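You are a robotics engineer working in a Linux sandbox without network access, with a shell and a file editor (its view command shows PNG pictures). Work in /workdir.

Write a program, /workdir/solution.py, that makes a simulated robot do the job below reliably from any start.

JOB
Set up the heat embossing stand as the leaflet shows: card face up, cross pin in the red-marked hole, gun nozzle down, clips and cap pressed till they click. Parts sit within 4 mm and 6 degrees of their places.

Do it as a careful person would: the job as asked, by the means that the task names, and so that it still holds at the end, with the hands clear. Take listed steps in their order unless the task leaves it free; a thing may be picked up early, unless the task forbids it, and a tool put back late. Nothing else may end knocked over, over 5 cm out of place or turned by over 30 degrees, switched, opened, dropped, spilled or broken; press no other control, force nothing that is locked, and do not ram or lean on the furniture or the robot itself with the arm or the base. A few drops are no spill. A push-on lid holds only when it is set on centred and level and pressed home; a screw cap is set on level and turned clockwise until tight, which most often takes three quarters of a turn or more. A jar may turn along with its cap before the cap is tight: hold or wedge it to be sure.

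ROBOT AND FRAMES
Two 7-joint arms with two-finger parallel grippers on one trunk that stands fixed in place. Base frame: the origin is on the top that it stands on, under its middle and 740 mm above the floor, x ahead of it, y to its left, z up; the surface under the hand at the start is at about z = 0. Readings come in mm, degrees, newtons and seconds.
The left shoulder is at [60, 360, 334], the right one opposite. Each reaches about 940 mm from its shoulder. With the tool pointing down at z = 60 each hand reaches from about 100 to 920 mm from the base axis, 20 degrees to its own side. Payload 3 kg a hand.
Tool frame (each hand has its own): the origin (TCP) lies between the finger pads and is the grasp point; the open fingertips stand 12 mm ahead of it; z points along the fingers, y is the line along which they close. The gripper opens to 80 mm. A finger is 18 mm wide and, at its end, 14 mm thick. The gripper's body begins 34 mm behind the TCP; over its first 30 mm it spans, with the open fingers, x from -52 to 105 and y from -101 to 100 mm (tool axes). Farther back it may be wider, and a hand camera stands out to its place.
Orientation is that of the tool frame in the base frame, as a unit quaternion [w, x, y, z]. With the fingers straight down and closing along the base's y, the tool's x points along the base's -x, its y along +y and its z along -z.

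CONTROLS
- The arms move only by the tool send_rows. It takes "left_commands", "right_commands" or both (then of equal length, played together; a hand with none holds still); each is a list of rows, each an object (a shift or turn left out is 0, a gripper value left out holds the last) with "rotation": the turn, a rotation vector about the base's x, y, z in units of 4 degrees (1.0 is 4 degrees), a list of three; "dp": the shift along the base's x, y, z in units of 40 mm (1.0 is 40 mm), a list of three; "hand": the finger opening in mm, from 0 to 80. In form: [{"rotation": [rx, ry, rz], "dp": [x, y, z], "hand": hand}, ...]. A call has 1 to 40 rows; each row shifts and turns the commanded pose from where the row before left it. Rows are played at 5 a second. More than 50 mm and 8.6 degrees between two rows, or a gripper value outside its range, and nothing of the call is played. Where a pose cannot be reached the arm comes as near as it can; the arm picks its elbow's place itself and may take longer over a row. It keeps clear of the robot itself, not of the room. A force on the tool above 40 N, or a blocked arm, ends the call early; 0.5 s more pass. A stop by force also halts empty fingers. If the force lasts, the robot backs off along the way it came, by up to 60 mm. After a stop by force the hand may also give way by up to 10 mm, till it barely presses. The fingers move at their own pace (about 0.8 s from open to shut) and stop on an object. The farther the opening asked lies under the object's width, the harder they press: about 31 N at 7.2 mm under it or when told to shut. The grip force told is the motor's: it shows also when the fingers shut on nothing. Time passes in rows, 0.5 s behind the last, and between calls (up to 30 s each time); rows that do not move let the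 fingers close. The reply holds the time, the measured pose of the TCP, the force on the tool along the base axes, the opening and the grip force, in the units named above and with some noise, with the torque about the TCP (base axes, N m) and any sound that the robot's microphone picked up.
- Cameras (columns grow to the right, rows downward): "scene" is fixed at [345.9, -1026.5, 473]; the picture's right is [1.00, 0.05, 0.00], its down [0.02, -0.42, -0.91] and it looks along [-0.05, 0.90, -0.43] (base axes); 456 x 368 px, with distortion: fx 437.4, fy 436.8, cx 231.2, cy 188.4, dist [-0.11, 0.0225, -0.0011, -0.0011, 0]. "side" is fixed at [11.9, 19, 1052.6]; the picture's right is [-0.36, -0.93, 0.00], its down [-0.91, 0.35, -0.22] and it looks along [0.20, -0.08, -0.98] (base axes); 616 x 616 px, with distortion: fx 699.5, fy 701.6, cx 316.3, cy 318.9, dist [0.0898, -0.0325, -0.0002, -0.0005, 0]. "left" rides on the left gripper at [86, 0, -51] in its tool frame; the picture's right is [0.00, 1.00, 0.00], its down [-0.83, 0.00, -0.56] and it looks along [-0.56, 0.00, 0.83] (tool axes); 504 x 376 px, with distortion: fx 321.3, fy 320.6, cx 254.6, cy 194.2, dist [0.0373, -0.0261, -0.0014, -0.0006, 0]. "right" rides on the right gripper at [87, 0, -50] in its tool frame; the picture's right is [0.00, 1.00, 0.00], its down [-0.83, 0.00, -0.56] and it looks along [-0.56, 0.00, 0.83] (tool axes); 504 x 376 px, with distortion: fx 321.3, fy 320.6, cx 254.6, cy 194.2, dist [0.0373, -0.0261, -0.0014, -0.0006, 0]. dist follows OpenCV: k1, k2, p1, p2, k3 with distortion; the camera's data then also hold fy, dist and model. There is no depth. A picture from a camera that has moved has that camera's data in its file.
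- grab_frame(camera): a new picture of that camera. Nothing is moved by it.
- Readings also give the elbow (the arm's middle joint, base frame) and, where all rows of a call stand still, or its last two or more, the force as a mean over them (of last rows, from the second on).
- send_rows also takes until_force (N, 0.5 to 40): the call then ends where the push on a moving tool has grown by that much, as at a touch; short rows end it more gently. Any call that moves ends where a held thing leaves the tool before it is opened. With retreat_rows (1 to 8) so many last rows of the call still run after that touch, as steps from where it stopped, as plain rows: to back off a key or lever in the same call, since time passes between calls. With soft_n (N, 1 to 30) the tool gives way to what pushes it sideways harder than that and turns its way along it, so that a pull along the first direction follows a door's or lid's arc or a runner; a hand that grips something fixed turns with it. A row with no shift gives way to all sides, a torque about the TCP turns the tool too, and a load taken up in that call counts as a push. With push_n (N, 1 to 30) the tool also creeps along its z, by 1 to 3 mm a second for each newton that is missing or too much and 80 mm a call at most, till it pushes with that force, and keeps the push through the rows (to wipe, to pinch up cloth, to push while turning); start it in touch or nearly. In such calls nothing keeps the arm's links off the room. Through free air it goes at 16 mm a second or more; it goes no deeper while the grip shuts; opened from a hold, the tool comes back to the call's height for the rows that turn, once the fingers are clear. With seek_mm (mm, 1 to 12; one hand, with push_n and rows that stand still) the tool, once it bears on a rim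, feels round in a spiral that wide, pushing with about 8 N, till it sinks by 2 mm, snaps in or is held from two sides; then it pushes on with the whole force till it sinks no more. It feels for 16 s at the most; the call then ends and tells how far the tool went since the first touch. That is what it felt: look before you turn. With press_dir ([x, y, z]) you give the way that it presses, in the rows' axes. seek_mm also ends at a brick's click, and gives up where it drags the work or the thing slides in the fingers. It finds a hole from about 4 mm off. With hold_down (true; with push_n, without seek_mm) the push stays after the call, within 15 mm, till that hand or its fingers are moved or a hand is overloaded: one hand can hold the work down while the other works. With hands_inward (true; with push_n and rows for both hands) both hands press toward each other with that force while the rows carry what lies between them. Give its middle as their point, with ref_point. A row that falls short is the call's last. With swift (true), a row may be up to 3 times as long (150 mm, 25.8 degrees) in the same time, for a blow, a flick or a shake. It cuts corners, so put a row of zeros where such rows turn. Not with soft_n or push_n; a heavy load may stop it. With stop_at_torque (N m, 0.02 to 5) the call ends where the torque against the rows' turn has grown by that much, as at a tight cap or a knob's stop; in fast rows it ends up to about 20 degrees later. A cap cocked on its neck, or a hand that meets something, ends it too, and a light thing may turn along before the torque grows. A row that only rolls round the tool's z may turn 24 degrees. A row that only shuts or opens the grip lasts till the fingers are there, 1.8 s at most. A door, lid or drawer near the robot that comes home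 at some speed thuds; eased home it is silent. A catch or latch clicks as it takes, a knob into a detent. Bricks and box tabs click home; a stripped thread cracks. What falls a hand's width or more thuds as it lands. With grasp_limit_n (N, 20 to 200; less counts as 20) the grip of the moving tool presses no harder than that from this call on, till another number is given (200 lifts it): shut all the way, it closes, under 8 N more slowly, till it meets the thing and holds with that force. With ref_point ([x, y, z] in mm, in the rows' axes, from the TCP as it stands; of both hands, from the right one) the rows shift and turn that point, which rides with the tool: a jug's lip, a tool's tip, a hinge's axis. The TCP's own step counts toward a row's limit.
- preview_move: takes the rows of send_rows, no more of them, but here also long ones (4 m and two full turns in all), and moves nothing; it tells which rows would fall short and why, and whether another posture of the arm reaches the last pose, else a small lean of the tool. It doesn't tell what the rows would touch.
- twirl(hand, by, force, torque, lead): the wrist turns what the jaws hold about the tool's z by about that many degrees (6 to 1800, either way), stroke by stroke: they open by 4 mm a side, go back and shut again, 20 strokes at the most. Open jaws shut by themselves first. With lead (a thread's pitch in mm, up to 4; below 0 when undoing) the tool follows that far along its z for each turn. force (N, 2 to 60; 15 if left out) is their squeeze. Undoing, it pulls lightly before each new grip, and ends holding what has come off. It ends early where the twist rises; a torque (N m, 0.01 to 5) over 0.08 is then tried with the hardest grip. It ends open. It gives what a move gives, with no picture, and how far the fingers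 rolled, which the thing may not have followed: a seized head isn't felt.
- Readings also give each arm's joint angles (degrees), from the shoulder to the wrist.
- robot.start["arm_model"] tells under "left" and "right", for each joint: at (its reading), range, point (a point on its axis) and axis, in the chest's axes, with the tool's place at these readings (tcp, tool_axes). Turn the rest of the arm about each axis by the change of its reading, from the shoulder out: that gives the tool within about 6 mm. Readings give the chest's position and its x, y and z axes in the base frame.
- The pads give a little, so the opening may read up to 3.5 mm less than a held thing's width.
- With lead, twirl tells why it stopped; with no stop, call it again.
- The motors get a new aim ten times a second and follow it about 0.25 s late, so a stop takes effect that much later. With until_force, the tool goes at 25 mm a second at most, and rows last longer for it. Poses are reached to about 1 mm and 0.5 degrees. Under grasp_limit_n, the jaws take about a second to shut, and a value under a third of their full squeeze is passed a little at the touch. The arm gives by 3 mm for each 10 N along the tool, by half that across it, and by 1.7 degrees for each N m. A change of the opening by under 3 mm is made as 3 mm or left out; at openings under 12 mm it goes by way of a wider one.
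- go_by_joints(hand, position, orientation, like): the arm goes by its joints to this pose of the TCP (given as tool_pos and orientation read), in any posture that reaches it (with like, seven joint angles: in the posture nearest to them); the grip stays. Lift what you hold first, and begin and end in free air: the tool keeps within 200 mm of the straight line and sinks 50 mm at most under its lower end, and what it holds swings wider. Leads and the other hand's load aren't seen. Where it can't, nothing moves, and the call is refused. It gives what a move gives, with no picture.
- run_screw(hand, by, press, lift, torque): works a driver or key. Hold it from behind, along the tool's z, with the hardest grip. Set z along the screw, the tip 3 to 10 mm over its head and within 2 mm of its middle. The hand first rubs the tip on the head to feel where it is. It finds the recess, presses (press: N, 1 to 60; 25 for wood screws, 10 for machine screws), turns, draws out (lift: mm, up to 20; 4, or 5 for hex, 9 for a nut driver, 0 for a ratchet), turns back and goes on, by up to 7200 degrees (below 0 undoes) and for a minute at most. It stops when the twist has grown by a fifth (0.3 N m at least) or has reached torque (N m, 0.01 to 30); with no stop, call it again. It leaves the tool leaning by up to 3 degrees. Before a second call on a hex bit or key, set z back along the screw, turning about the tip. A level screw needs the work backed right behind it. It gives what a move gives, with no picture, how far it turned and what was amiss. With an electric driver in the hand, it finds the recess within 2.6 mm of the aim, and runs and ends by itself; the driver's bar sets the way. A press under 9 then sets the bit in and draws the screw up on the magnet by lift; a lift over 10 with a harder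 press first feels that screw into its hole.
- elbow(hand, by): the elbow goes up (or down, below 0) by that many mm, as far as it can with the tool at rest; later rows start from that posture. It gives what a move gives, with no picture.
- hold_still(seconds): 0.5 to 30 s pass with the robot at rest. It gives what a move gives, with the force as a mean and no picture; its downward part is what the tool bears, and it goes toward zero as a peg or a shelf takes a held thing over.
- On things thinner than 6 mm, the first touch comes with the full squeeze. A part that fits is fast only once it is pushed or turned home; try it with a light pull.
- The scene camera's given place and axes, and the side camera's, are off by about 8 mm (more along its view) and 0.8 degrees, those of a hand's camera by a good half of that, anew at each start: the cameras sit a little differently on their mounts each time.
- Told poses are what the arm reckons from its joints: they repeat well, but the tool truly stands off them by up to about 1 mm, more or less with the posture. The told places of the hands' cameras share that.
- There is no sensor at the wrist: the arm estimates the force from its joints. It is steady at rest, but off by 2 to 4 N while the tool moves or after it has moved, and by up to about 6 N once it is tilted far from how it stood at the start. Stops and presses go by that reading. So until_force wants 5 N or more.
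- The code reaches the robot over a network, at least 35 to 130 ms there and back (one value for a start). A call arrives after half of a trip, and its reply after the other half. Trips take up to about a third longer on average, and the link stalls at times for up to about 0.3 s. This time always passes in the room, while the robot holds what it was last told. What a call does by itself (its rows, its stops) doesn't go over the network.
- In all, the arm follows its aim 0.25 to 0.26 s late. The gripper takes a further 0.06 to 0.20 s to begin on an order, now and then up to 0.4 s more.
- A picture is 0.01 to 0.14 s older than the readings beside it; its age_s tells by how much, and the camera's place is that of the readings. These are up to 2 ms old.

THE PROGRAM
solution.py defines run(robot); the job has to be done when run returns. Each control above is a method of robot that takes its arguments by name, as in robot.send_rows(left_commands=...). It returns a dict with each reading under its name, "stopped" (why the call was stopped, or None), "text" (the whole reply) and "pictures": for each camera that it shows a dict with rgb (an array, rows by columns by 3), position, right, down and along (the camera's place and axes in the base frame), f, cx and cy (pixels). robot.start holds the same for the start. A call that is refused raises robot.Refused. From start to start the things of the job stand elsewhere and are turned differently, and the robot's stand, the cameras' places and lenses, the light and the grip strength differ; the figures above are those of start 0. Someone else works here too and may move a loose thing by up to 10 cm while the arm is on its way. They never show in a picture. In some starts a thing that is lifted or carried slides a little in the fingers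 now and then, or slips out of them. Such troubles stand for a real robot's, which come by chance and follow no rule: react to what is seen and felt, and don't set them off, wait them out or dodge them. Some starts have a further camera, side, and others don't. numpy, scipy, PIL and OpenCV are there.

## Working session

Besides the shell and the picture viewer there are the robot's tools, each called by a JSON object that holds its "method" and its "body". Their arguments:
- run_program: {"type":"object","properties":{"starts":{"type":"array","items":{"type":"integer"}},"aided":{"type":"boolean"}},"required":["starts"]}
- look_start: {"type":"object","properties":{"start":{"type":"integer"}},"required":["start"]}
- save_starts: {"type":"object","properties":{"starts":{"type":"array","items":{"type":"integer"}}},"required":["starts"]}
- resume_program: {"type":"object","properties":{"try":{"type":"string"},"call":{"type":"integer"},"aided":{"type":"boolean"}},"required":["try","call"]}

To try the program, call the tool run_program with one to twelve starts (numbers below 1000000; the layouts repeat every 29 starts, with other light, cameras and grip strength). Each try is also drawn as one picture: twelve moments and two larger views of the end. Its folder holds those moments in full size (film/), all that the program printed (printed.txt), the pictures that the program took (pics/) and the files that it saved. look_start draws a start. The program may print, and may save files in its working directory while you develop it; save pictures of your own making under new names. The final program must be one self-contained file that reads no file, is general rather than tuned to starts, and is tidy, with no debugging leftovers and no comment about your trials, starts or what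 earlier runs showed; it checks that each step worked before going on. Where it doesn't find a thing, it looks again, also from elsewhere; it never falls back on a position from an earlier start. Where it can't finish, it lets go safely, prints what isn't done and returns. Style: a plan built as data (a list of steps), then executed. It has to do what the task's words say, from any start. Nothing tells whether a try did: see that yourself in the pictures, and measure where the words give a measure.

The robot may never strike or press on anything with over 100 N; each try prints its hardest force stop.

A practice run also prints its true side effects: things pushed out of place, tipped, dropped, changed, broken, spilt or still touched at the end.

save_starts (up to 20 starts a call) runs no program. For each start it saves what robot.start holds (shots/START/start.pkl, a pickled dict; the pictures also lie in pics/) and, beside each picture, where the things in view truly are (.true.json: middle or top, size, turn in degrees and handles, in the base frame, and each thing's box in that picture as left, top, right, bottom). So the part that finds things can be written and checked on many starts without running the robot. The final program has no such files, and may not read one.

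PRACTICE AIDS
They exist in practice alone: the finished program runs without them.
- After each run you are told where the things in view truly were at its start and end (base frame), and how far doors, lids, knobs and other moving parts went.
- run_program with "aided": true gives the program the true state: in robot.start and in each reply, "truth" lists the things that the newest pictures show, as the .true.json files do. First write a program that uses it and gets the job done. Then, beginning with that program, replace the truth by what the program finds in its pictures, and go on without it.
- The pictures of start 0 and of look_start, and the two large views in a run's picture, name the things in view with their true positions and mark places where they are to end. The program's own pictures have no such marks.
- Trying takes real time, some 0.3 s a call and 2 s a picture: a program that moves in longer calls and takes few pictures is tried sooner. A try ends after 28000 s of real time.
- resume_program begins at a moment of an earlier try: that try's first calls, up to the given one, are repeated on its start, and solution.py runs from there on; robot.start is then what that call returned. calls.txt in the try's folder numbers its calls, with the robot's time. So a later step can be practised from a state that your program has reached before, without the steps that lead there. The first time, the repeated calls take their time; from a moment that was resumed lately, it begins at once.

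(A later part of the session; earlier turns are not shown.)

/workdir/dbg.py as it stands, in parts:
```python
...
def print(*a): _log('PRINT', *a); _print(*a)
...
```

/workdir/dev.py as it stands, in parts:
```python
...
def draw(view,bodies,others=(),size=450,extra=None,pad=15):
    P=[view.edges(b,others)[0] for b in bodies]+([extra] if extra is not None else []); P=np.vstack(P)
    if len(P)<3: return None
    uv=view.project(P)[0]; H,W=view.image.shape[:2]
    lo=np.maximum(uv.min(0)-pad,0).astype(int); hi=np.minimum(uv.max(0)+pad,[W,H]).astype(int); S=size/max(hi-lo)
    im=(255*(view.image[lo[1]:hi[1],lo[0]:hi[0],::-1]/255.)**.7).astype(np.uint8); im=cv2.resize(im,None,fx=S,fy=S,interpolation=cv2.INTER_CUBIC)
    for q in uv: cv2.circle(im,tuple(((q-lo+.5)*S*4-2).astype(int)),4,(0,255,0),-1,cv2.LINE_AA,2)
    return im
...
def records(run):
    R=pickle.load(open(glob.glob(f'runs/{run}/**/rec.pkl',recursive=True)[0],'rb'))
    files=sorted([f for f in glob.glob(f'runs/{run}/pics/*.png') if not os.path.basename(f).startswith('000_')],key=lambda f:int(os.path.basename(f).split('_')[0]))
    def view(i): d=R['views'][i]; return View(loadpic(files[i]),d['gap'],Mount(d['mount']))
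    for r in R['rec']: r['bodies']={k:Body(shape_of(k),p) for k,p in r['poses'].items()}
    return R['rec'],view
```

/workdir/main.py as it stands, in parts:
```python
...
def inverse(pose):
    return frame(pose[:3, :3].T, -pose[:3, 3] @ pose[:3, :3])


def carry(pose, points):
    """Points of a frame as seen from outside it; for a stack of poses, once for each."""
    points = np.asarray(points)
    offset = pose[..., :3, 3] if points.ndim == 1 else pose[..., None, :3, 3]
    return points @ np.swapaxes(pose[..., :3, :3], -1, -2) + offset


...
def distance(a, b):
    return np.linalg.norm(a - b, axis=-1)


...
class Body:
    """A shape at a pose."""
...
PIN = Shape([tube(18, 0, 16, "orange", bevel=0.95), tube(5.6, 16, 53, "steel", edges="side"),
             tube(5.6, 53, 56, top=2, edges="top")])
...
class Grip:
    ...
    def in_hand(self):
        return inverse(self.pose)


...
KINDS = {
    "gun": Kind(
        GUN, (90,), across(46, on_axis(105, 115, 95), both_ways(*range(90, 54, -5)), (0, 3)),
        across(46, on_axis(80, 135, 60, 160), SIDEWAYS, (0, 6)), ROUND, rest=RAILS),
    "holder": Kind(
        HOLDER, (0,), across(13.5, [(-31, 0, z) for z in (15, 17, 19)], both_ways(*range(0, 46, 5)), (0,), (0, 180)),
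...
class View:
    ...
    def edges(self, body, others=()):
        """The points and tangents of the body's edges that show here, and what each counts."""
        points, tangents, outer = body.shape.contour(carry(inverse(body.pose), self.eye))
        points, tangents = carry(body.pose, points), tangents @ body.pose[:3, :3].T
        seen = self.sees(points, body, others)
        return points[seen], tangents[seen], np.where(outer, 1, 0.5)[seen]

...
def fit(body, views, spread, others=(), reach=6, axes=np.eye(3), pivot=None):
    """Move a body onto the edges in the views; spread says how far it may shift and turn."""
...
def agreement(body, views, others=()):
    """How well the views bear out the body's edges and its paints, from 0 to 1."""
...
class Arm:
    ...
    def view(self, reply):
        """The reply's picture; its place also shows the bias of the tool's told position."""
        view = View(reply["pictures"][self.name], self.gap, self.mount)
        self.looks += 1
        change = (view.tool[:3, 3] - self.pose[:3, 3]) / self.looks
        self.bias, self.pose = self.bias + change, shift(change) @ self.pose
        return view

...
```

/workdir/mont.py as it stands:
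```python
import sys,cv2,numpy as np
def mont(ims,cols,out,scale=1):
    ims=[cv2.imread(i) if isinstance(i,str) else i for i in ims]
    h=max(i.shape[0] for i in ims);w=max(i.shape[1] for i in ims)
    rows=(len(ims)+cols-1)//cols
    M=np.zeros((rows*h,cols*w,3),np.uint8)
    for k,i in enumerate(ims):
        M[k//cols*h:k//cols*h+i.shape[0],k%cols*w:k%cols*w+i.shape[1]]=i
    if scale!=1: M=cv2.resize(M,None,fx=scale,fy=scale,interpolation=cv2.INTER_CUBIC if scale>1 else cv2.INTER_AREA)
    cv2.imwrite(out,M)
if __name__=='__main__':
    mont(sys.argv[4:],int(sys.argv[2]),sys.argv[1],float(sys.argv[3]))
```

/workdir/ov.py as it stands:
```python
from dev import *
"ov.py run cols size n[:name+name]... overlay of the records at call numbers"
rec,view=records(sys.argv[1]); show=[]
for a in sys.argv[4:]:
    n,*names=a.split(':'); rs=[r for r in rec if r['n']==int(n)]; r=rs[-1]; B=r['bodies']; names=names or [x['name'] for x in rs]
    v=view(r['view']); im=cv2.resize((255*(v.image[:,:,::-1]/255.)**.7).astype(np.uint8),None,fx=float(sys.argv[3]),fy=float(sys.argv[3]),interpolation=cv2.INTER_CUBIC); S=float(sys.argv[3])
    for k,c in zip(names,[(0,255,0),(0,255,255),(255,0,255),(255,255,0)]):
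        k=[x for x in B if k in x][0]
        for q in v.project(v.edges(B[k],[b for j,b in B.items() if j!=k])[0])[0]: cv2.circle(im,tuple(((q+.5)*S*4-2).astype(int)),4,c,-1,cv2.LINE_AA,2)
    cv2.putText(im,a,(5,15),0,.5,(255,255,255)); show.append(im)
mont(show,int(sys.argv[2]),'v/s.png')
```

View /workdir/v/s.png

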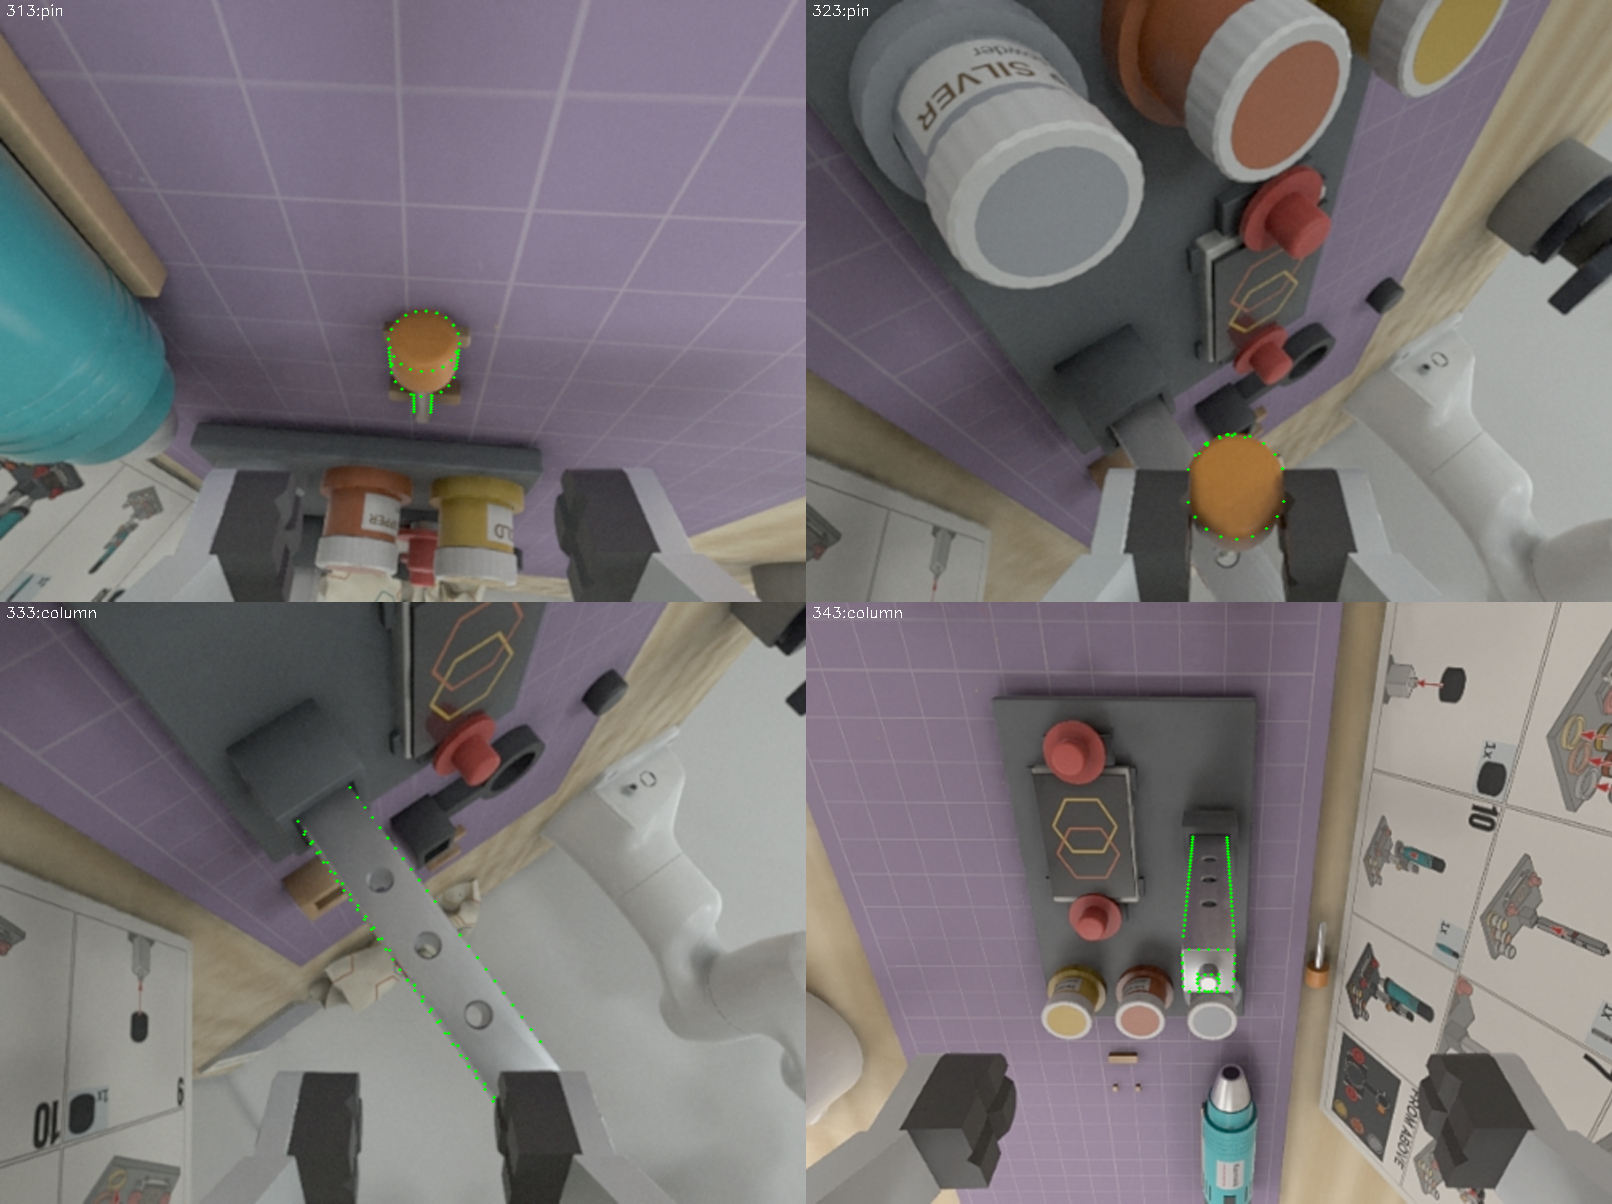

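```bash
cd /workdir; for d in runs/049_start* runs/047_start* runs/042_start*; do echo "$d"; grep -E "leg pin|load pin" $d/log.txt | awk '/load pin/{print "    " prev; print "    " $0} {prev=$0}' | cut -c1-130 | tail -2; done 2>/dev/null | head -120; sed -n 60,100p dev.py; cat t22.py
```

```text
runs/049_start107
    [305 420] leg pin left [446. 232. 25.] tilt 26 cam 90 -> [428. -44. 117.] tilt 26 cam 90 0.6s
    [315 433] load pin e[-1. -0.6 -0.7] lean 90.1/91 0.71
runs/049_start111
    [366 528] leg pin left [447. 183. 25.] tilt 26 cam 89 -> [428. -93. 117.] tilt 26 cam 92 0.6s
    [376 541] load pin e[1.2 1. -0.7] lean 90.4/92 0.79
runs/049_start114
    [307 382] leg pin left [442. 233. 25.] tilt 26 cam 90 -> [428. -43. 117.] tilt 26 cam 90 0.5s
    [318 395] load pin e[-1.2 0.1 -0.5] lean 89.7/91 0.76
runs/049_start115
    [303 391] leg pin left [442. 181. 25.] tilt 26 cam 91 -> [427. -95. 117.] tilt 26 cam 92 0.5s
    [313 403] load pin e[-0.1 -0.9 -0.1] lean 90.1/92 0.77
runs/049_start116
    [313 440] leg pin right [355. -413. 27.] tilt 24 cam -88 -> [433. -195. 117.] tilt 42 cam -104 1.6s
    [323 452] load pin e[-5.3 1.8 -9.3] lean 75.2/92 0.76
runs/049_start117
    [335 434] leg pin left [495. 181. 25.] tilt 26 cam 89 -> [476. -93. 117.] tilt 30 cam 97 0.5s
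    [346 446] load pin e[0.5 -1.1 -0.5] lean 89.6/91 0.76
runs/049_start118
    [302 413] leg pin left [495. 181. 25.] tilt 26 cam 90 -> [476. -94. 117.] tilt 30 cam 97 0.5s
    [312 426] load pin e[1.6 0.4 -0.7] lean 89.7/91 0.78
runs/049_start119
    [303 388] leg pin left [496. 184. 25.] tilt 26 cam 89 -> [476. -93. 117.] tilt 30 cam 97 0.6s
    [313 400] load pin e[1.8 0.8 -0.8] lean 89.4/91 0.34
runs/049_start120
    [355 467] leg pin left [508. 237. 25.] tilt 26 cam 136 -> [477. -44. 117.] tilt 26 cam 90 0.6s
    [366 480] load pin e[0.3 -0.6 -2.5] lean 90.3/92 0.69
runs/049_start121
    [394 545] leg pin left [463. 240. 25.] tilt 26 cam 135 -> [429. -44. 117.] tilt 26 cam 88 0.6s
    [404 557] load pin e[-0.6 -0.9 -0.7] lean 89.8/91 0.64
runs/049_start122
    [354 468] leg pin left [495. 182. 25.] tilt 26 cam 90 -> [477. -94. 117.] tilt 30 cam 97 0.6s
    [365 481] load pin e[0.1 -0.7 -0.7] lean 90.3/92 0.71
runs/049_start123
    [295 370] leg pin left [508. 169. 25.] tilt 26 cam 136 -> [476. -142. 116.] tilt 35 cam 102 0.5s
    [305 383] load pin e[2.1 1.9 -1.2] lean 90.0/92 0.38
runs/047_start100
    [297 363] leg pin left [271. -199. 25.] tilt 26 cam 89 -> [478. 6. 117.] tilt 26 cam 90 0.4s
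    [308 373] load pin e[-1.3 -0.8 -1. ] lean 90.1/92 0.29
runs/047_start103
    [303 387] leg pin left [495. 182. 25.] tilt 26 cam 90 -> [477. -93. 117.] tilt 30 cam 97 0.5s
    [314 400] load pin e[0.5 0.5 -0.8] lean 89.7/91 0.32
runs/047_start104
    [397 527] leg pin left [293. -222. 25.] tilt 26 cam -180 -> [479. -42. 117.] tilt 26 cam 90 0.4s
    [408 539] load pin e[1.6 2. -0.3] lean 90.1/92 0.76
runs/047_start105
    [378 498] leg pin left [294. -271. 25.] tilt 26 cam -180 -> [477. -92. 117.] tilt 30 cam 98 0.4s
    [389 511] load pin e[0.7 0.4 -1.3] lean 90.0/92 0.72
runs/047_start106
    [359 466] leg pin left [448. 134. 25.] tilt 26 cam 90 -> [427. -143. 116.] tilt 30 cam 97 0.4s
    [370 479] load pin e[2. 0.7 -0.6] lean 89.7/91 0.76
runs/047_start107
runs/047_start108
    [303 382] leg pin left [496. 182. 25.] tilt 26 cam 91 -> [476. -94. 117.] tilt 30 cam 97 0.5s
    [313 393] load pin e[0.6 -0.3 -0.1] lean 89.9/91 0.75
runs/047_start109
    [340 445] leg pin left [458. 268. 25.] tilt 26 cam 136 -> [428. -45. 117.] tilt 26 cam 90 0.4s
    [350 457] load pin e[-0.2 -0.4 -0.5] lean 90.1/92 0.69
runs/047_start110
    [290 385] leg pin left [492. 183. 25.] tilt 26 cam 91 -> [476. -94. 117.] tilt 30 cam 97 0.5s
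    [300 399] load pin e[-0.6 1.1 -0.4] lean 90.3/91 0.31
runs/047_start111
    [408 537] leg pin left [447. 183. 25.] tilt 26 cam 89 -> [428. -94. 117.] tilt 26 cam 92 0.5s
    [419 550] load pin e[0.9 -0. -1.1] lean 89.8/91 0.75
runs/047_start112
    [346 445] leg pin left [494. 183. 25.] tilt 26 cam 90 -> [476. -94. 117.] tilt 30 cam 97 0.4s
    [357 457] load pin e[-0.9 1.4 -0.1] lean 90.3/92 0.72
runs/047_start113
    [332 444] leg pin left [448. 261. 26.] tilt 33 cam 91 -> [428. -45. 118.] tilt 33 cam 90 0.4s
    [343 458] load pin e[-0.1 -0.1 -0.1] lean 90.6/91 0.69
runs/042_start10
    [377 476] leg pin left [510. 187. 25.] tilt 26 cam 135 -> [477. -94. 116.] tilt 30 cam 97 0.4s
    [388 488] load pin e[-0.2 -1.1 -0.7] lean 89.9/91 0.31
runs/042_start14
    [339 445] load pin e[1.7 -1.3 -1.9] lean 89.9/94 0.80
    [346 460] load pin e[1.7 -1.5 -1.1] lean 90.4/93 0.74
runs/042_start15
    [373 442] leg pin left [512. 222. 25.] tilt 26 cam 134 -> [476. -93. 116.] tilt 30 cam 97 0.4s
    [384 454] load pin e[0.5 0.3 -1.4] lean 90.0/92 0.61
runs/042_start6
    [355 467] leg pin left [489. 182. 25.] tilt 26 cam 91 -> [476. -94. 116.] tilt 30 cam 98 0.4s
    [366 479] load pin e[-1. 0.1 0.1] lean 89.8/91 0.81
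runs/042_start7
    [335 444] leg pin left [511. 170. 25.] tilt 26 cam 134 -> [475. -144. 116.] tilt 39 cam 103 0.4s
    [345 456] load pin e[1.9 1.3 -1.1] lean 89.7/91 0.76
runs/042_start9
    [300 386] leg pin left [501. 82. 25.] tilt 26 cam 90 -> [475. -194. 116.] tilt 39 cam 104 0.4s
    [311 400] load pin e[1.3 -0.7 0.1] lean 90.0/91 0.68
            M=R.T*W@R+np.diag([0]*n+list(4/np.array(spread)**2)); g=R.T*W@O; K=M[:n,n:]@np.linalg.inv(M[n:,n:])
            H+=M[:n,:n]-K@M[n:,:n]; gsum+=g[:n]-K@g[n:]
        st=np.linalg.solve(H,gsum)*1.3; par={k:par[k]+d for k,d in zip(keys,st)}
    sd=np.sqrt(np.diag(np.linalg.inv(H)))*.5
    print('med %.2f'%np.median(abs(np.concatenate(res))),' '.join(f'{k}={par[k]:.2f}±{s:.2f}' for k,s in zip(keys,sd)))
    return par,cases

def shape_of(n): return BASE if n=='base' else KINDS['clip' if 'clip' in n else n].shape
def records(run):
    R=pickle.load(open(glob.glob(f'runs/{run}/**/rec.pkl',recursive=True)[0],'rb'))
    files=sorted([f for f in glob.glob(f'runs/{run}/pics/*.png') if not os.path.basename(f).startswith('000_')],key=lambda f:int(os.path.basename(f).split('_')[0]))
    def view(i): d=R['views'][i]; return View(loadpic(files[i]),d['gap'],Mount(d['mount']))
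    for r in R['rec']: r['bodies']={k:Body(shape_of(k),p) for k,p in r['poses'].items()}
    return R['rec'],view
from dev import *
"gun loads: components of the score, synthetic slides"
rng=np.random.default_rng(0); ims=[]
for run in sorted(glob.glob('runs/03[79]_*')+glob.glob('runs/04[012]_*')):
    run=run[5:]
    try: rec,view=records(run)
    except Exception: continue
    R=[r for r in rec if r['tag']=='load' and r['name']=='gun'][:1]
    for r in R:
        v=view(r['view']); B=r['bodies']; b=B['gun']; oth=[x for k,x in B.items() if k!='gun']
        t=[t for t in r['truth'] if 'gun' in t['name']]
        pts,tan,cnt=v.edges(b,oth); noise=1.2*np.hypot(.95,MODEL_ERROR*v.scale(b.middle))
        off,cl=v.search(*v.trace(pts,tan)[:2],round(noise+1))
        out=f"{run} n{len(pts)} clear {cl@cnt/cnt.sum():.2f} fit {np.exp(-(off/noise)**2)@cnt/cnt.sum():.2f} score {agreement(b,[v],oth):.2f} e{(b.middle-t[0]['centre']).round(1) if t else ''} |"
        for k in range(4):
            ax=b.pose[:3,2]
            sl=shift(ax*rng.uniform(-8,8))@v.tool@turn(rng.uniform(-12,12)*Y)@inverse(v.tool) if k else np.eye(4)
            n=measure_held(b.moved(sl),v.tool,v,oth)
            out+=' %.1f/%.1f'%(distance(n.middle,b.middle),angle(n.pose[:3,2],b.pose[:3,2]))
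        print(out,flush=True)
```

```bash
cd /workdir; cat src/c_vision.py
```

```text
# ---------------------------------------------------------------- pictures

PAINTS = {"purple": (94, 78, 98), "wood": (136, 117, 88), "black": (49, 46, 47), "slate": (63, 63, 64),
          "steel": (112, 104, 106), "silver": (123, 120, 124), "white": (150, 144, 141),
          "red": (122, 45, 40), "copper": (135, 78, 60), "orange": (145, 88, 48),
          "gold": (150, 118, 62), "teal": (60, 112, 117)}
WARM = ("gold", "copper", "red")


def hues(colours):
    """Two opponent hues and the brightness, all as logarithms."""
    red, green, blue = np.moveaxis(np.log(np.asarray(colours, np.float32) + 8), -1, 0)
    return np.stack([red - green, green - blue, (red + green + blue) / 3], -1)


def likeness(tones, paint):
    """How much tones look like a paint, from 0 to 1; the warm paints must also beat their rivals."""
    def match(name):
        tone = hues(PAINTS[name])
        spread = np.float32([0.09 + 0.16 * np.hypot(*tone[:2])] * 2 + [0.45])
        return 1 / (1 + np.square(np.square((tones - tone) / spread).sum(-1) / 2))

    if paint in WARM:
        return match(paint) ** 2 / np.max([match(name) for name in (*WARM, "wood")], 0)
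    return match(paint)


def lookup(image, pixels):
    pixels = np.asarray(pixels, np.float32)
    return cv2.remap(image, pixels[..., 0], pixels[..., 1], cv2.INTER_LINEAR, borderMode=cv2.BORDER_REPLICATE)


@dataclass(eq=False)
class Mount:
    """How a hand camera truly sits, in the frame that it is told to have."""
    pose: np.ndarray = field(default_factory=lambda: np.eye(4))


class View:
    """One picture of a hand camera."""

    def __init__(self, picture, gap, mount):
        self.image = picture["rgb"].astype(np.float32)
        axes = np.transpose([picture["right"], picture["down"], picture["along"]])
        self.told = frame(Rotation.from_matrix(axes).as_matrix(), picture["position"])
        self.focal = np.array([picture["f"], picture.get("fy", picture["f"])])
        self.centre = np.array([picture["cx"], picture["cy"]])
        self.lens = picture.get("dist", [0] * 5)
        self.tool, self.gap, self.mount = self.told @ inverse(CAMERA), gap, mount
        self.fingers = Body(fingers(gap + 3.5), self.tool)

    @property
    def camera(self):
        return self.told @ self.mount.pose

    @property
    def eye(self):
        return self.camera[:3, 3]

    def scale(self, point):
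        """Pixels for each mm at a point."""
        return self.focal[0] / max(distance(self.eye, point), 80)

    def project(self, points):
        """The pixels of points, and whether they lie within the picture."""
        x, y, depth = np.moveaxis(carry(inverse(self.camera), points), -1, 0)
        x, y = x / np.maximum(depth, 1), y / np.maximum(depth, 1)
        k1, k2, p1, p2, k3 = self.lens
        square = np.minimum(x * x + y * y, 1.5)
        scale = 1 + square * (k1 + square * (k2 + square * k3))
        pixels = np.stack([x * scale + 2 * p1 * x * y + p2 * (square + 2 * x * x),
                           y * scale + 2 * p2 * x * y + p1 * (square + 2 * y * y)], -1) * self.focal + self.centre
        size = np.array(self.image.shape[1::-1])
        return pixels, (depth > 25) & (square < 1.5) & ((pixels > 3) & (pixels < size - 4)).all(-1)

    def sees(self, points, body=None, others=()):
        """Which points are in the picture and hidden neither by their own body nor by others."""
        eye = self.eye
        seen = self.project(points)[1]
        if not seen.any():
            return seen
        seen &= ~self.fingers.hides(points, eye, 1.0)
        if body:
            seen &= ~body.hides(points, eye, -0.2)
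        for other in others:
            ray = unit(other.middle - eye)
            if distance(points - eye, (points - eye) @ ray[:, None] * ray).min() < 1.6 * other.shape.radius:
                seen &= ~other.hides(points, eye, -0.1)
        return seen

    @cached_property
    def tones(self):
        """The hues of the picture, freed of the light that falls on the board and the table."""
        tones = hues(cv2.GaussianBlur(self.image, (0, 0), 0.8))
        purple, wood = hues(PAINTS["purple"]), hues(PAINTS["wood"])
        cast = np.zeros(3)
        for width in (0.2, 0.12):
            masks = [distance(tones[..., :2] - cast[:2], paint[:2]) < width for paint in (purple, wood)]
            light = np.where(masks[0][..., None], tones - purple, tones - wood)
            ground = masks[0] | masks[1]
            if ground.mean() > 0.03:
                cast = np.median(light[ground], 0)
        ground &= tones[..., 2] > cast[2] + purple[2] - 0.6
        small = cv2.resize(np.dstack([light - cast, np.ones(ground.shape)]) * ground[..., None], None,
                           fx=0.125, fy=0.125, interpolation=cv2.INTER_AREA)
        small = cv2.resize(cv2.GaussianBlur(small, (0, 0), 3), ground.shape[::-1])
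        return (tones - cast - small[..., :3] / (small[..., 3:] + 0.03)).astype(np.float32)

    def trace(self, points, tangents):
        """Pixels of edge points, their normals there, and pixels moved for each mm that a point moves."""
        pixels = self.project(points)[0]
        normals = unit(self.project(points + 0.1 * tangents)[0] - pixels)[:, ::-1] * [1, -1]
        across = unit(np.cross(tangents, points - self.eye))
        return pixels, normals, across * dot(self.project(points + 0.1 * across)[0] - pixels, normals)[:, None] * 10

    def edges(self, body, others=()):
        """The points and tangents of the body's edges that show here, and what each counts."""
        points, tangents, outer = body.shape.contour(carry(inverse(body.pose), self.eye))
        points, tangents = carry(body.pose, points), tangents @ body.pose[:3, :3].T
        seen = self.sees(points, body, others)
        return points[seen], tangents[seen], np.where(outer, 1, 0.5)[seen]

    def search(self, pixels, normals, reach):
        """How far along its normal the best edge lies from each pixel, and how clear it is."""
        steps = np.arange(-reach - 2, reach + 2.01, 0.5)
        line = pixels[:, None] + steps[:, None] * normals[:, None]
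        along = normals[:, None, ::-1] * [1, -1]
        profile = sum(lookup(self.image, line + side * along) for side in (-1.2, 0, 1.2)) / 3
        window = (profile[:, 2:] + profile[:, 1:-1] + profile[:, :-2]) / 3
        contrast, steps = distance(window[:, 4:], window[:, :-4]), steps[4:-4]
        peaks = (contrast[:, 1:-1] >= contrast[:, 2:]) & (contrast[:, 1:-1] >= contrast[:, :-2])
        clearness = contrast[:, 1:-1] / np.sqrt(profile[:, 4:-4].mean(-1) + 10)
        index = np.argmax(peaks * np.tanh(clearness / 3) * np.exp(-np.square(steps / reach)), 1)
        rows = np.arange(len(index))
        before, peak, after = (contrast[rows, index + k] for k in range(3))
        vertex = np.clip((before - after) / np.minimum(before - 2 * peak + after, -1e-6), -1, 1) / 4
        return steps[index] + vertex, peaks[rows, index] * np.clip((clearness[rows, index] - 0.5) / 1.5, 0, 1)


# ---------------------------------------------------------------- fitting edges

MODEL_ERROR = 0.35


def levers(points, slopes, pivot):
    """Pixels that edge points move for each mm of shift and each degree of turn about a pivot."""
    return np.c_[slopes, np.radians(np.cross(points - pivot, slopes))]


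def solve(rows, offsets, weights, prior, done, scale):
    """The robust least-squares step; prior holds the inverse spreads, done the way gone so far."""
    step = np.zeros(rows.shape[1])
    stiffness = prior.T @ prior
    for widen in (3, 2, 1.4, 1, 1):
        weighted = rows.T * weights / (1 + np.square((offsets - rows @ step) / (scale * widen)))
        step = np.linalg.solve(weighted @ rows + stiffness, weighted @ offsets - stiffness @ done)
    return step


def fit(body, views, spread, others=(), reach=6, axes=np.eye(3), pivot=None):
    """Move a body onto the edges in the views; spread says how far it may shift and turn."""
    pivot = body.middle if pivot is None else pivot
    prior = np.kron(np.eye(2), axes.T) * (2 / np.array(spread, float))[:, None]
    done = np.zeros(6)
    for span in (reach, reach, reach / 2, 0.7, 0.3):
        columns = []
        for view in views:
            points, tangents, counts = view.edges(body, others)
            if len(points):
                scale = view.scale(body.middle)
                spots, normals, slopes = view.trace(points, tangents)
                offsets, clear = view.search(spots, normals, round(1.6 + span * scale))
                noise = np.hypot(0.95, MODEL_ERROR * scale)
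                columns.append((levers(points, slopes, pivot) / noise, offsets / noise, clear * counts))
        if not columns:
            break
        step = solve(*map(np.concatenate, zip(*columns)), prior, done, 0.5 + span / 5)
        body = body.moved(shift(step[:3]) @ turn(step[3:], pivot))
        pivot, done = pivot + step[:3], done + step
    return body


def paint_share(view, points, paints):
    """How well each point shows its paint."""
    tones, shares = lookup(view.tones, view.project(points)[0][None])[0], np.zeros(len(points))
    for paint in set(paints):
        shares[paints == paint] = likeness(tones[paints == paint], paint)
    return shares


def agreement(body, views, others=()):
    """How well the views bear out the body's edges and its paints, from 0 to 1."""
    edges = expected = 0
    shares, shown = np.zeros((2, len(body.points)))
    skin, paints = body.points, body.shape.skin[1]
    for view in views:
        points, tangents, counts = view.edges(body, others)
        if len(points):
            noise = 1.2 * np.hypot(0.95, MODEL_ERROR * view.scale(body.middle))
            offsets, clear = view.search(*view.trace(points, tangents)[:2], round(noise + 1))
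            edges += counts @ (clear * np.exp(-np.square(offsets / noise)))
            expected += counts.sum()
            seen = view.sees(skin, body, others) & (paints != "")
            if seen.any():
                shares[seen] += paint_share(view, skin[seen], paints[seen])
                shown += seen
    worst = min((shares[paints == paint].sum() + 1.5) / (shown[paints == paint].sum() + 5) for paint in set(paints))
    return edges / (expected + 4) * min(1, worst / 0.3) ** 0.5


# ---------------------------------------------------------------- calibrating the hand cameras

def pad_edges(gap):
    """Edges of the dark finger pads in the tool frame: points, tangents, and directions into the pad."""
    run = np.linspace(0, 1, 8)[:, None]
    found = []
    for side in (1, -1):
        corner = (PAD_CORNER + gap / 2 * Y) * [1, side, 1]
        found += [(corner - (1 + 6 * run) * side * Y, side * Y, -Z), (corner - (1 + 8 * run) * Z, Z, -side * Y)]
    return [np.vstack([np.broadcast_to(edge[k], (8, 3)) for edge in found]) for k in range(3)]


def finger_view(views):
    """A view in which the fingers stay and their changing background is averaged away."""
    view = View.__new__(View)
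    view.__dict__.update(views[0].__dict__)
    view.image = np.median([each.image for each in views], 0).astype(np.float32)
    return view


def find_fingers(view):
    """Shift the camera's mount till the pads lie where the picture shows them."""
    points, _, inward = pad_edges(view.gap)
    brightness = np.log(cv2.GaussianBlur(view.image.mean(-1), (0, 0), 1.2) + 10)
    for step, count in ((1, 20), (0.25, 6)):
        shifts = step * np.array(list(itertools.product(range(-count, count + 1), repeat=3)))
        score = 0
        for point, into in zip(points, inward):
            outside, inside = (lookup(brightness, view.project(
                carry(view.tool, point + side * step * into) - shifts @ view.camera[:3, :3].T)[0].reshape(-1, 2 * count + 1, 2))
                for side in (-1, 1))
            score = score + np.minimum(outside - inside, 0.8).ravel()
        view.mount.pose = view.mount.pose @ shift(shifts[np.argmax(score)])


def calibrate(base, views):
    """Fit the base and the mounts of the cameras together; the finger pads anchor each mount."""
    mounts = list({view.mount: None for view in views})
    pads = [finger_view([view for view in views if view.mount is mount]) for mount in mounts]
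    prior = np.diag([0.01, 0.01, 0.01, 50, 50, 0.01] + ([0.1] * 3 + [2] * 3) * len(mounts))
    done = np.zeros(len(prior))
    for pixels in (10, 7, 5, 3, 2, 2):
        columns = []
        for view in views + pads:
            if view in pads:
                points, tangents, _ = pad_edges(view.gap)
                points, tangents, counts = carry(view.tool, points), tangents @ view.tool[:3, :3].T, 20
            else:
                points, tangents, counts = view.edges(base)
            if len(points):
                spots, normals, slopes = view.trace(points, tangents)
                offsets, clear = view.search(spots, normals, min(pixels, 3) if view in pads else pixels)
                rows = np.zeros((len(points), len(mounts) + 1, 6))
                rows[:, 0] = levers(points, slopes, base.middle) * (view not in pads)
                rows[:, 1 + mounts.index(view.mount)] = -levers(points, slopes, view.eye) @ np.kron(
                    np.eye(2), view.camera[:3, :3])
                columns.append((rows.reshape(len(points), -1), offsets, clear * counts))
        step = solve(*map(np.concatenate, zip(*columns)), prior, done, 0.2 + pixels / 6)
        done += step
        base = base.moved(shift(step[:3]) @ turn(step[3:6], base.middle))
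        for mount, change in zip(mounts, step[6:].reshape(-1, 6)):
            mount.pose = mount.pose @ shift(change[:3]) @ turn(change[3:])
    return base
```

```bash
cd /workdir; cat > t26.py <<'EOF'
from dev import *
"pin loads: candidates and their scores"
import main
def guess_of(rec,r,name):
    pass
run=sys.argv[1]; n=int(sys.argv[2]); rec,view=records(run)
r=[r for r in rec if r['n']==n and r['tag']=='load'][0]; v=view(r['view']); B=r['bodies']; oth=[x for k,x in B.items() if k!='pin']
print('in hand', (inverse(v.tool)@B['pin'].pose).round(2))
t=[t for t in r['truth'] if 'pin' in t['name']]; print(t)
print('truth in tool', carry(inverse(v.tool),np.array(t[0]['centre'])), 'est', carry(inverse(v.tool),B['pin'].middle))
gs=sorted(KINDS['pin'].grips,key=lambda g:distance(carry(v.tool@g.in_hand,PIN.middle),t[0]['centre']))
for g in gs[:3]:
    b=Body(PIN,v.tool@g.in_hand); print(g.in_hand[:3,3],g.in_hand[:3,2],distance(b.middle,t[0]['centre']),agreement(b,[v],oth))
b=Body(PIN,v.tool@gs[0].in_hand)
for sp,re in (((1, 0.5, 0.7, 0.7, 2, 0.7),3),((5, 0.5, 5, 1, 10, 1),8)):
    c=fit(b,[v],sp,oth,re,v.tool[:3,:3],v.tool[:3,3]); print(c.middle-t[0]['centre'],agreement(c,[v],oth),len(v.edges(c,oth)[0]))
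    im=draw(v,[c],oth,pad=40)
    cv2.imwrite(f'v/p{re}.png',im)
c=B['pin']; print(agreement(c,[v],oth),len(v.edges(c,oth)[0]))
mont([cv2.imread('v/p3.png'),cv2.imread('v/p8.png'),draw(v,[c],oth,pad=40)],3,'v/s.png')
EOF
python3 t26.py 049_start116 323; python3 t26.py 049_start119 313; cp v/s.png v/s2.png;  python3 t26.py 049_start116 323 >/dev/null; python3 mont.py v/s.png 1 1 v/s.png v/s2.png
```

```text
in hand [[ 0.67  0.   -0.74  4.5 ]
 [-0.01  1.   -0.    0.03]
 [ 0.74  0.    0.67  9.99]
 [ 0.    0.    0.    1.  ]]
[{'name': 'cross pin', 'centre': [427.0, -233.0, 110.0], 'size': [18.0, 18.0, 56.0], 'yaw': 178.0, 'tilt': 92, 'foot_top_z': [96.0, 123.0]}]
truth in tool [-18.95   0.9   18.34] est [-16.26  -0.02  28.78]
[8.  0.  9.5] [-1.  0.  0.] 8.944843112894368 0.2333049218129322
[6.  0.  9.5] [-1.  0.  0.] 9.392962247431242 0.21175020900203356
[8. 0. 8.] [-1.  0.  0.] 10.429290217222224 0.22861431371002675
[ 5.61 -2.72  5.92] 0.3056001138850846 43
[3.91 0.06 3.79] 0.3952233455791743 48
0.756456664206481 35
in hand [[ 0.44  0.    0.9  -7.05]
 [-0.    1.   -0.    0.27]
 [-0.9   0.    0.44  4.21]
 [ 0.    0.    0.    1.  ]]
[{'name': 'cross pin', 'centre': [476.0, -132.0, 110.0], 'size': [18.0, 18.0, 56.0], 'yaw': 167.0, 'tilt': 91, 'foot_top_z': [100.0, 120.0]}]
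truth in tool [17.89 -1.36 15.23] est [18.03  0.2  16.65]
[-7.19  0.    2.99] [0.9  0.   0.44] 1.362328638483495 0.2498690233890891
[-6.71  0.    0.64] [0.84 0.   0.54] 1.8809347247004604 0.23014128110093618
[-7.19  0.    1.49] [0.9  0.   0.44] 1.99758722078305 0.20506990389290342
[1.48 0.74 0.38] 0.31729608897710776 71
[ 1.91  0.7  -1.3 ] 0.35659286751715663 71
0.3399952068396484 70
```

View /workdir/v/s.png

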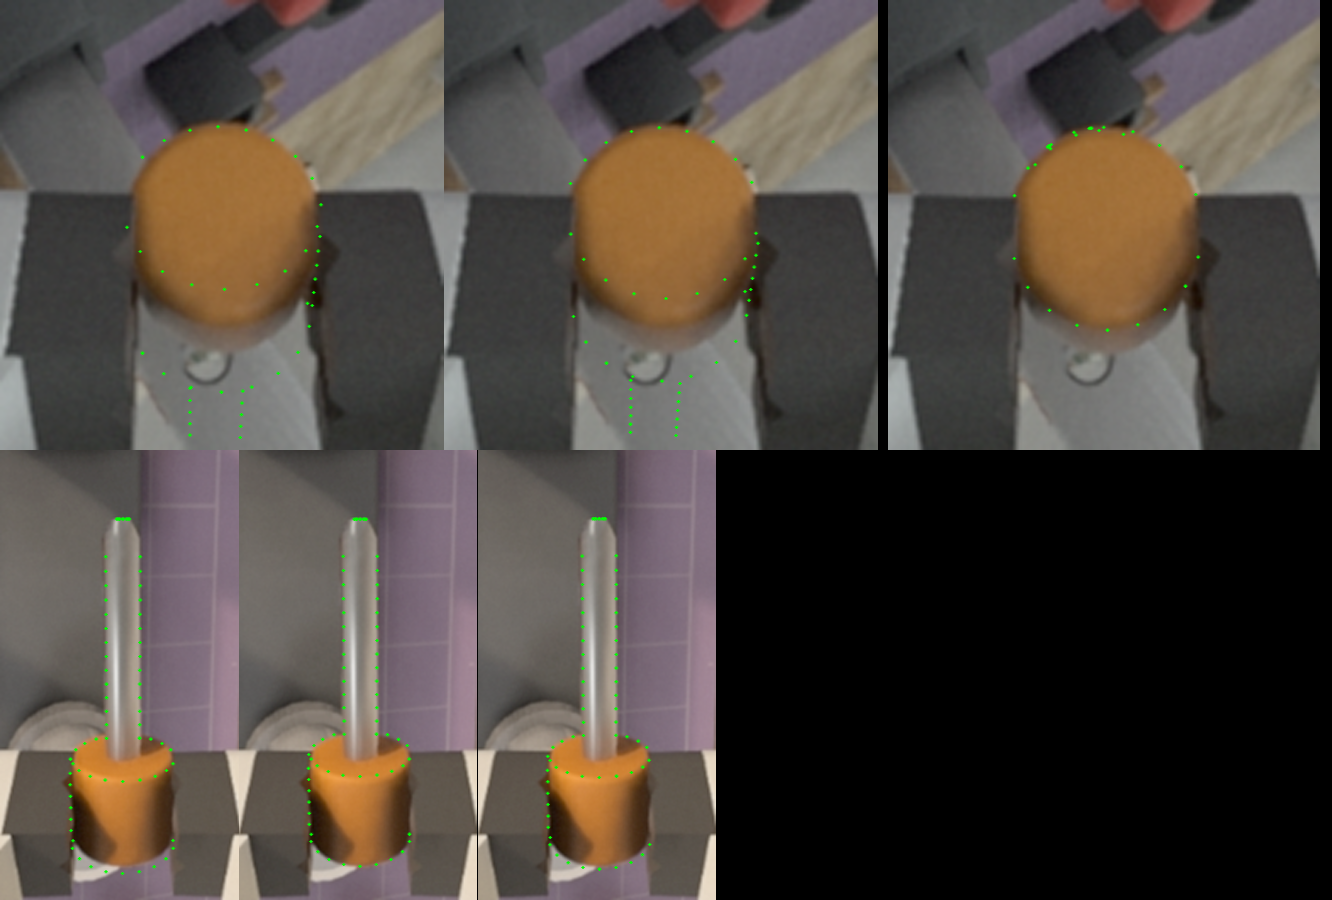

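```bash
cd /workdir; python3 ov.py 049_start116 2 1.6 379:silver 390:silver 398:silver 506:silver; for d in runs/049_start* runs/047_start*; do awk '/load pin/{p=1} /confirm.*pin/{p=0} p&&/feel|short|wiggle/{printf "%s | ", substr($0,index($0,"]")+2,34)} END{print ""}' $d/log.txt; done | cut -c1-200
```

```text
feel touch [0. 0.3 1.8] F [-1.1, 0 | short -0.2 | short -2.8 | 
feel touch [-0.5 -0.1 1.7] F [-0.3 | short -0.3 | short -1.6 | 
short -1.0 | short -2.3 | 
feel touch [-0.8 -0.4 1.4] F [-2.1 | short -0.6 | short -1.6 | 
feel touch [-0.1 -24.6 0.4] F [-1. | wiggle [433.2 -223.7 118.4] [0.4,  | short 0.8 | 
feel touch [-0.4 -0.1 2.1] F [-0.4 | short 0.1 | short -1.3 | 
short -0.3 | short -2.3 | 
short -0.8 | short 1.2 | 
short -0.6 | feel touch [-0.4 -29. -1.1] F [0.7 | wiggle [477. -68.4 117.7] [1.1, -0 | short 0.0 | 
feel touch [0.2 0. 2.1] F [-0.2, - | short 0.1 | short -2.1 | 
feel touch [0.3 0.3 1.8] F [1.1, 0 | short -0.2 | feel touch [0.1 -28.7 0.3] F [0.9, | wiggle [476.3 -118.9 117.2] [1.1,  | short -0.4 | 
short -1.5 | short 1.2 | 
short -0.4 | short -1.7 | 
short -0.9 | short -1.8 | 
short -0.0 | short -1.9 | 
short -0.8 | short -2.2 | 
short -0.7 | short -1.5 | 

short -0.8 | short 0.9 | 
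feel touch [-0.4 0.5 1.4] F [0.5,  | short -0.6 | feel touch [-0. -8.4 -0.4] F [0.5, | wiggle [426.9 -49.8 117.3] [2.0, - | short -1.7 | 
short -0.5 | short -2.2 | 
feel touch [0. 0.5 2. ] F [0.5, -0 | short 0.0 | short -1.6 | 
short -1.6 | short -2.3 | 
short -1.1 | short -3.0 | 
```

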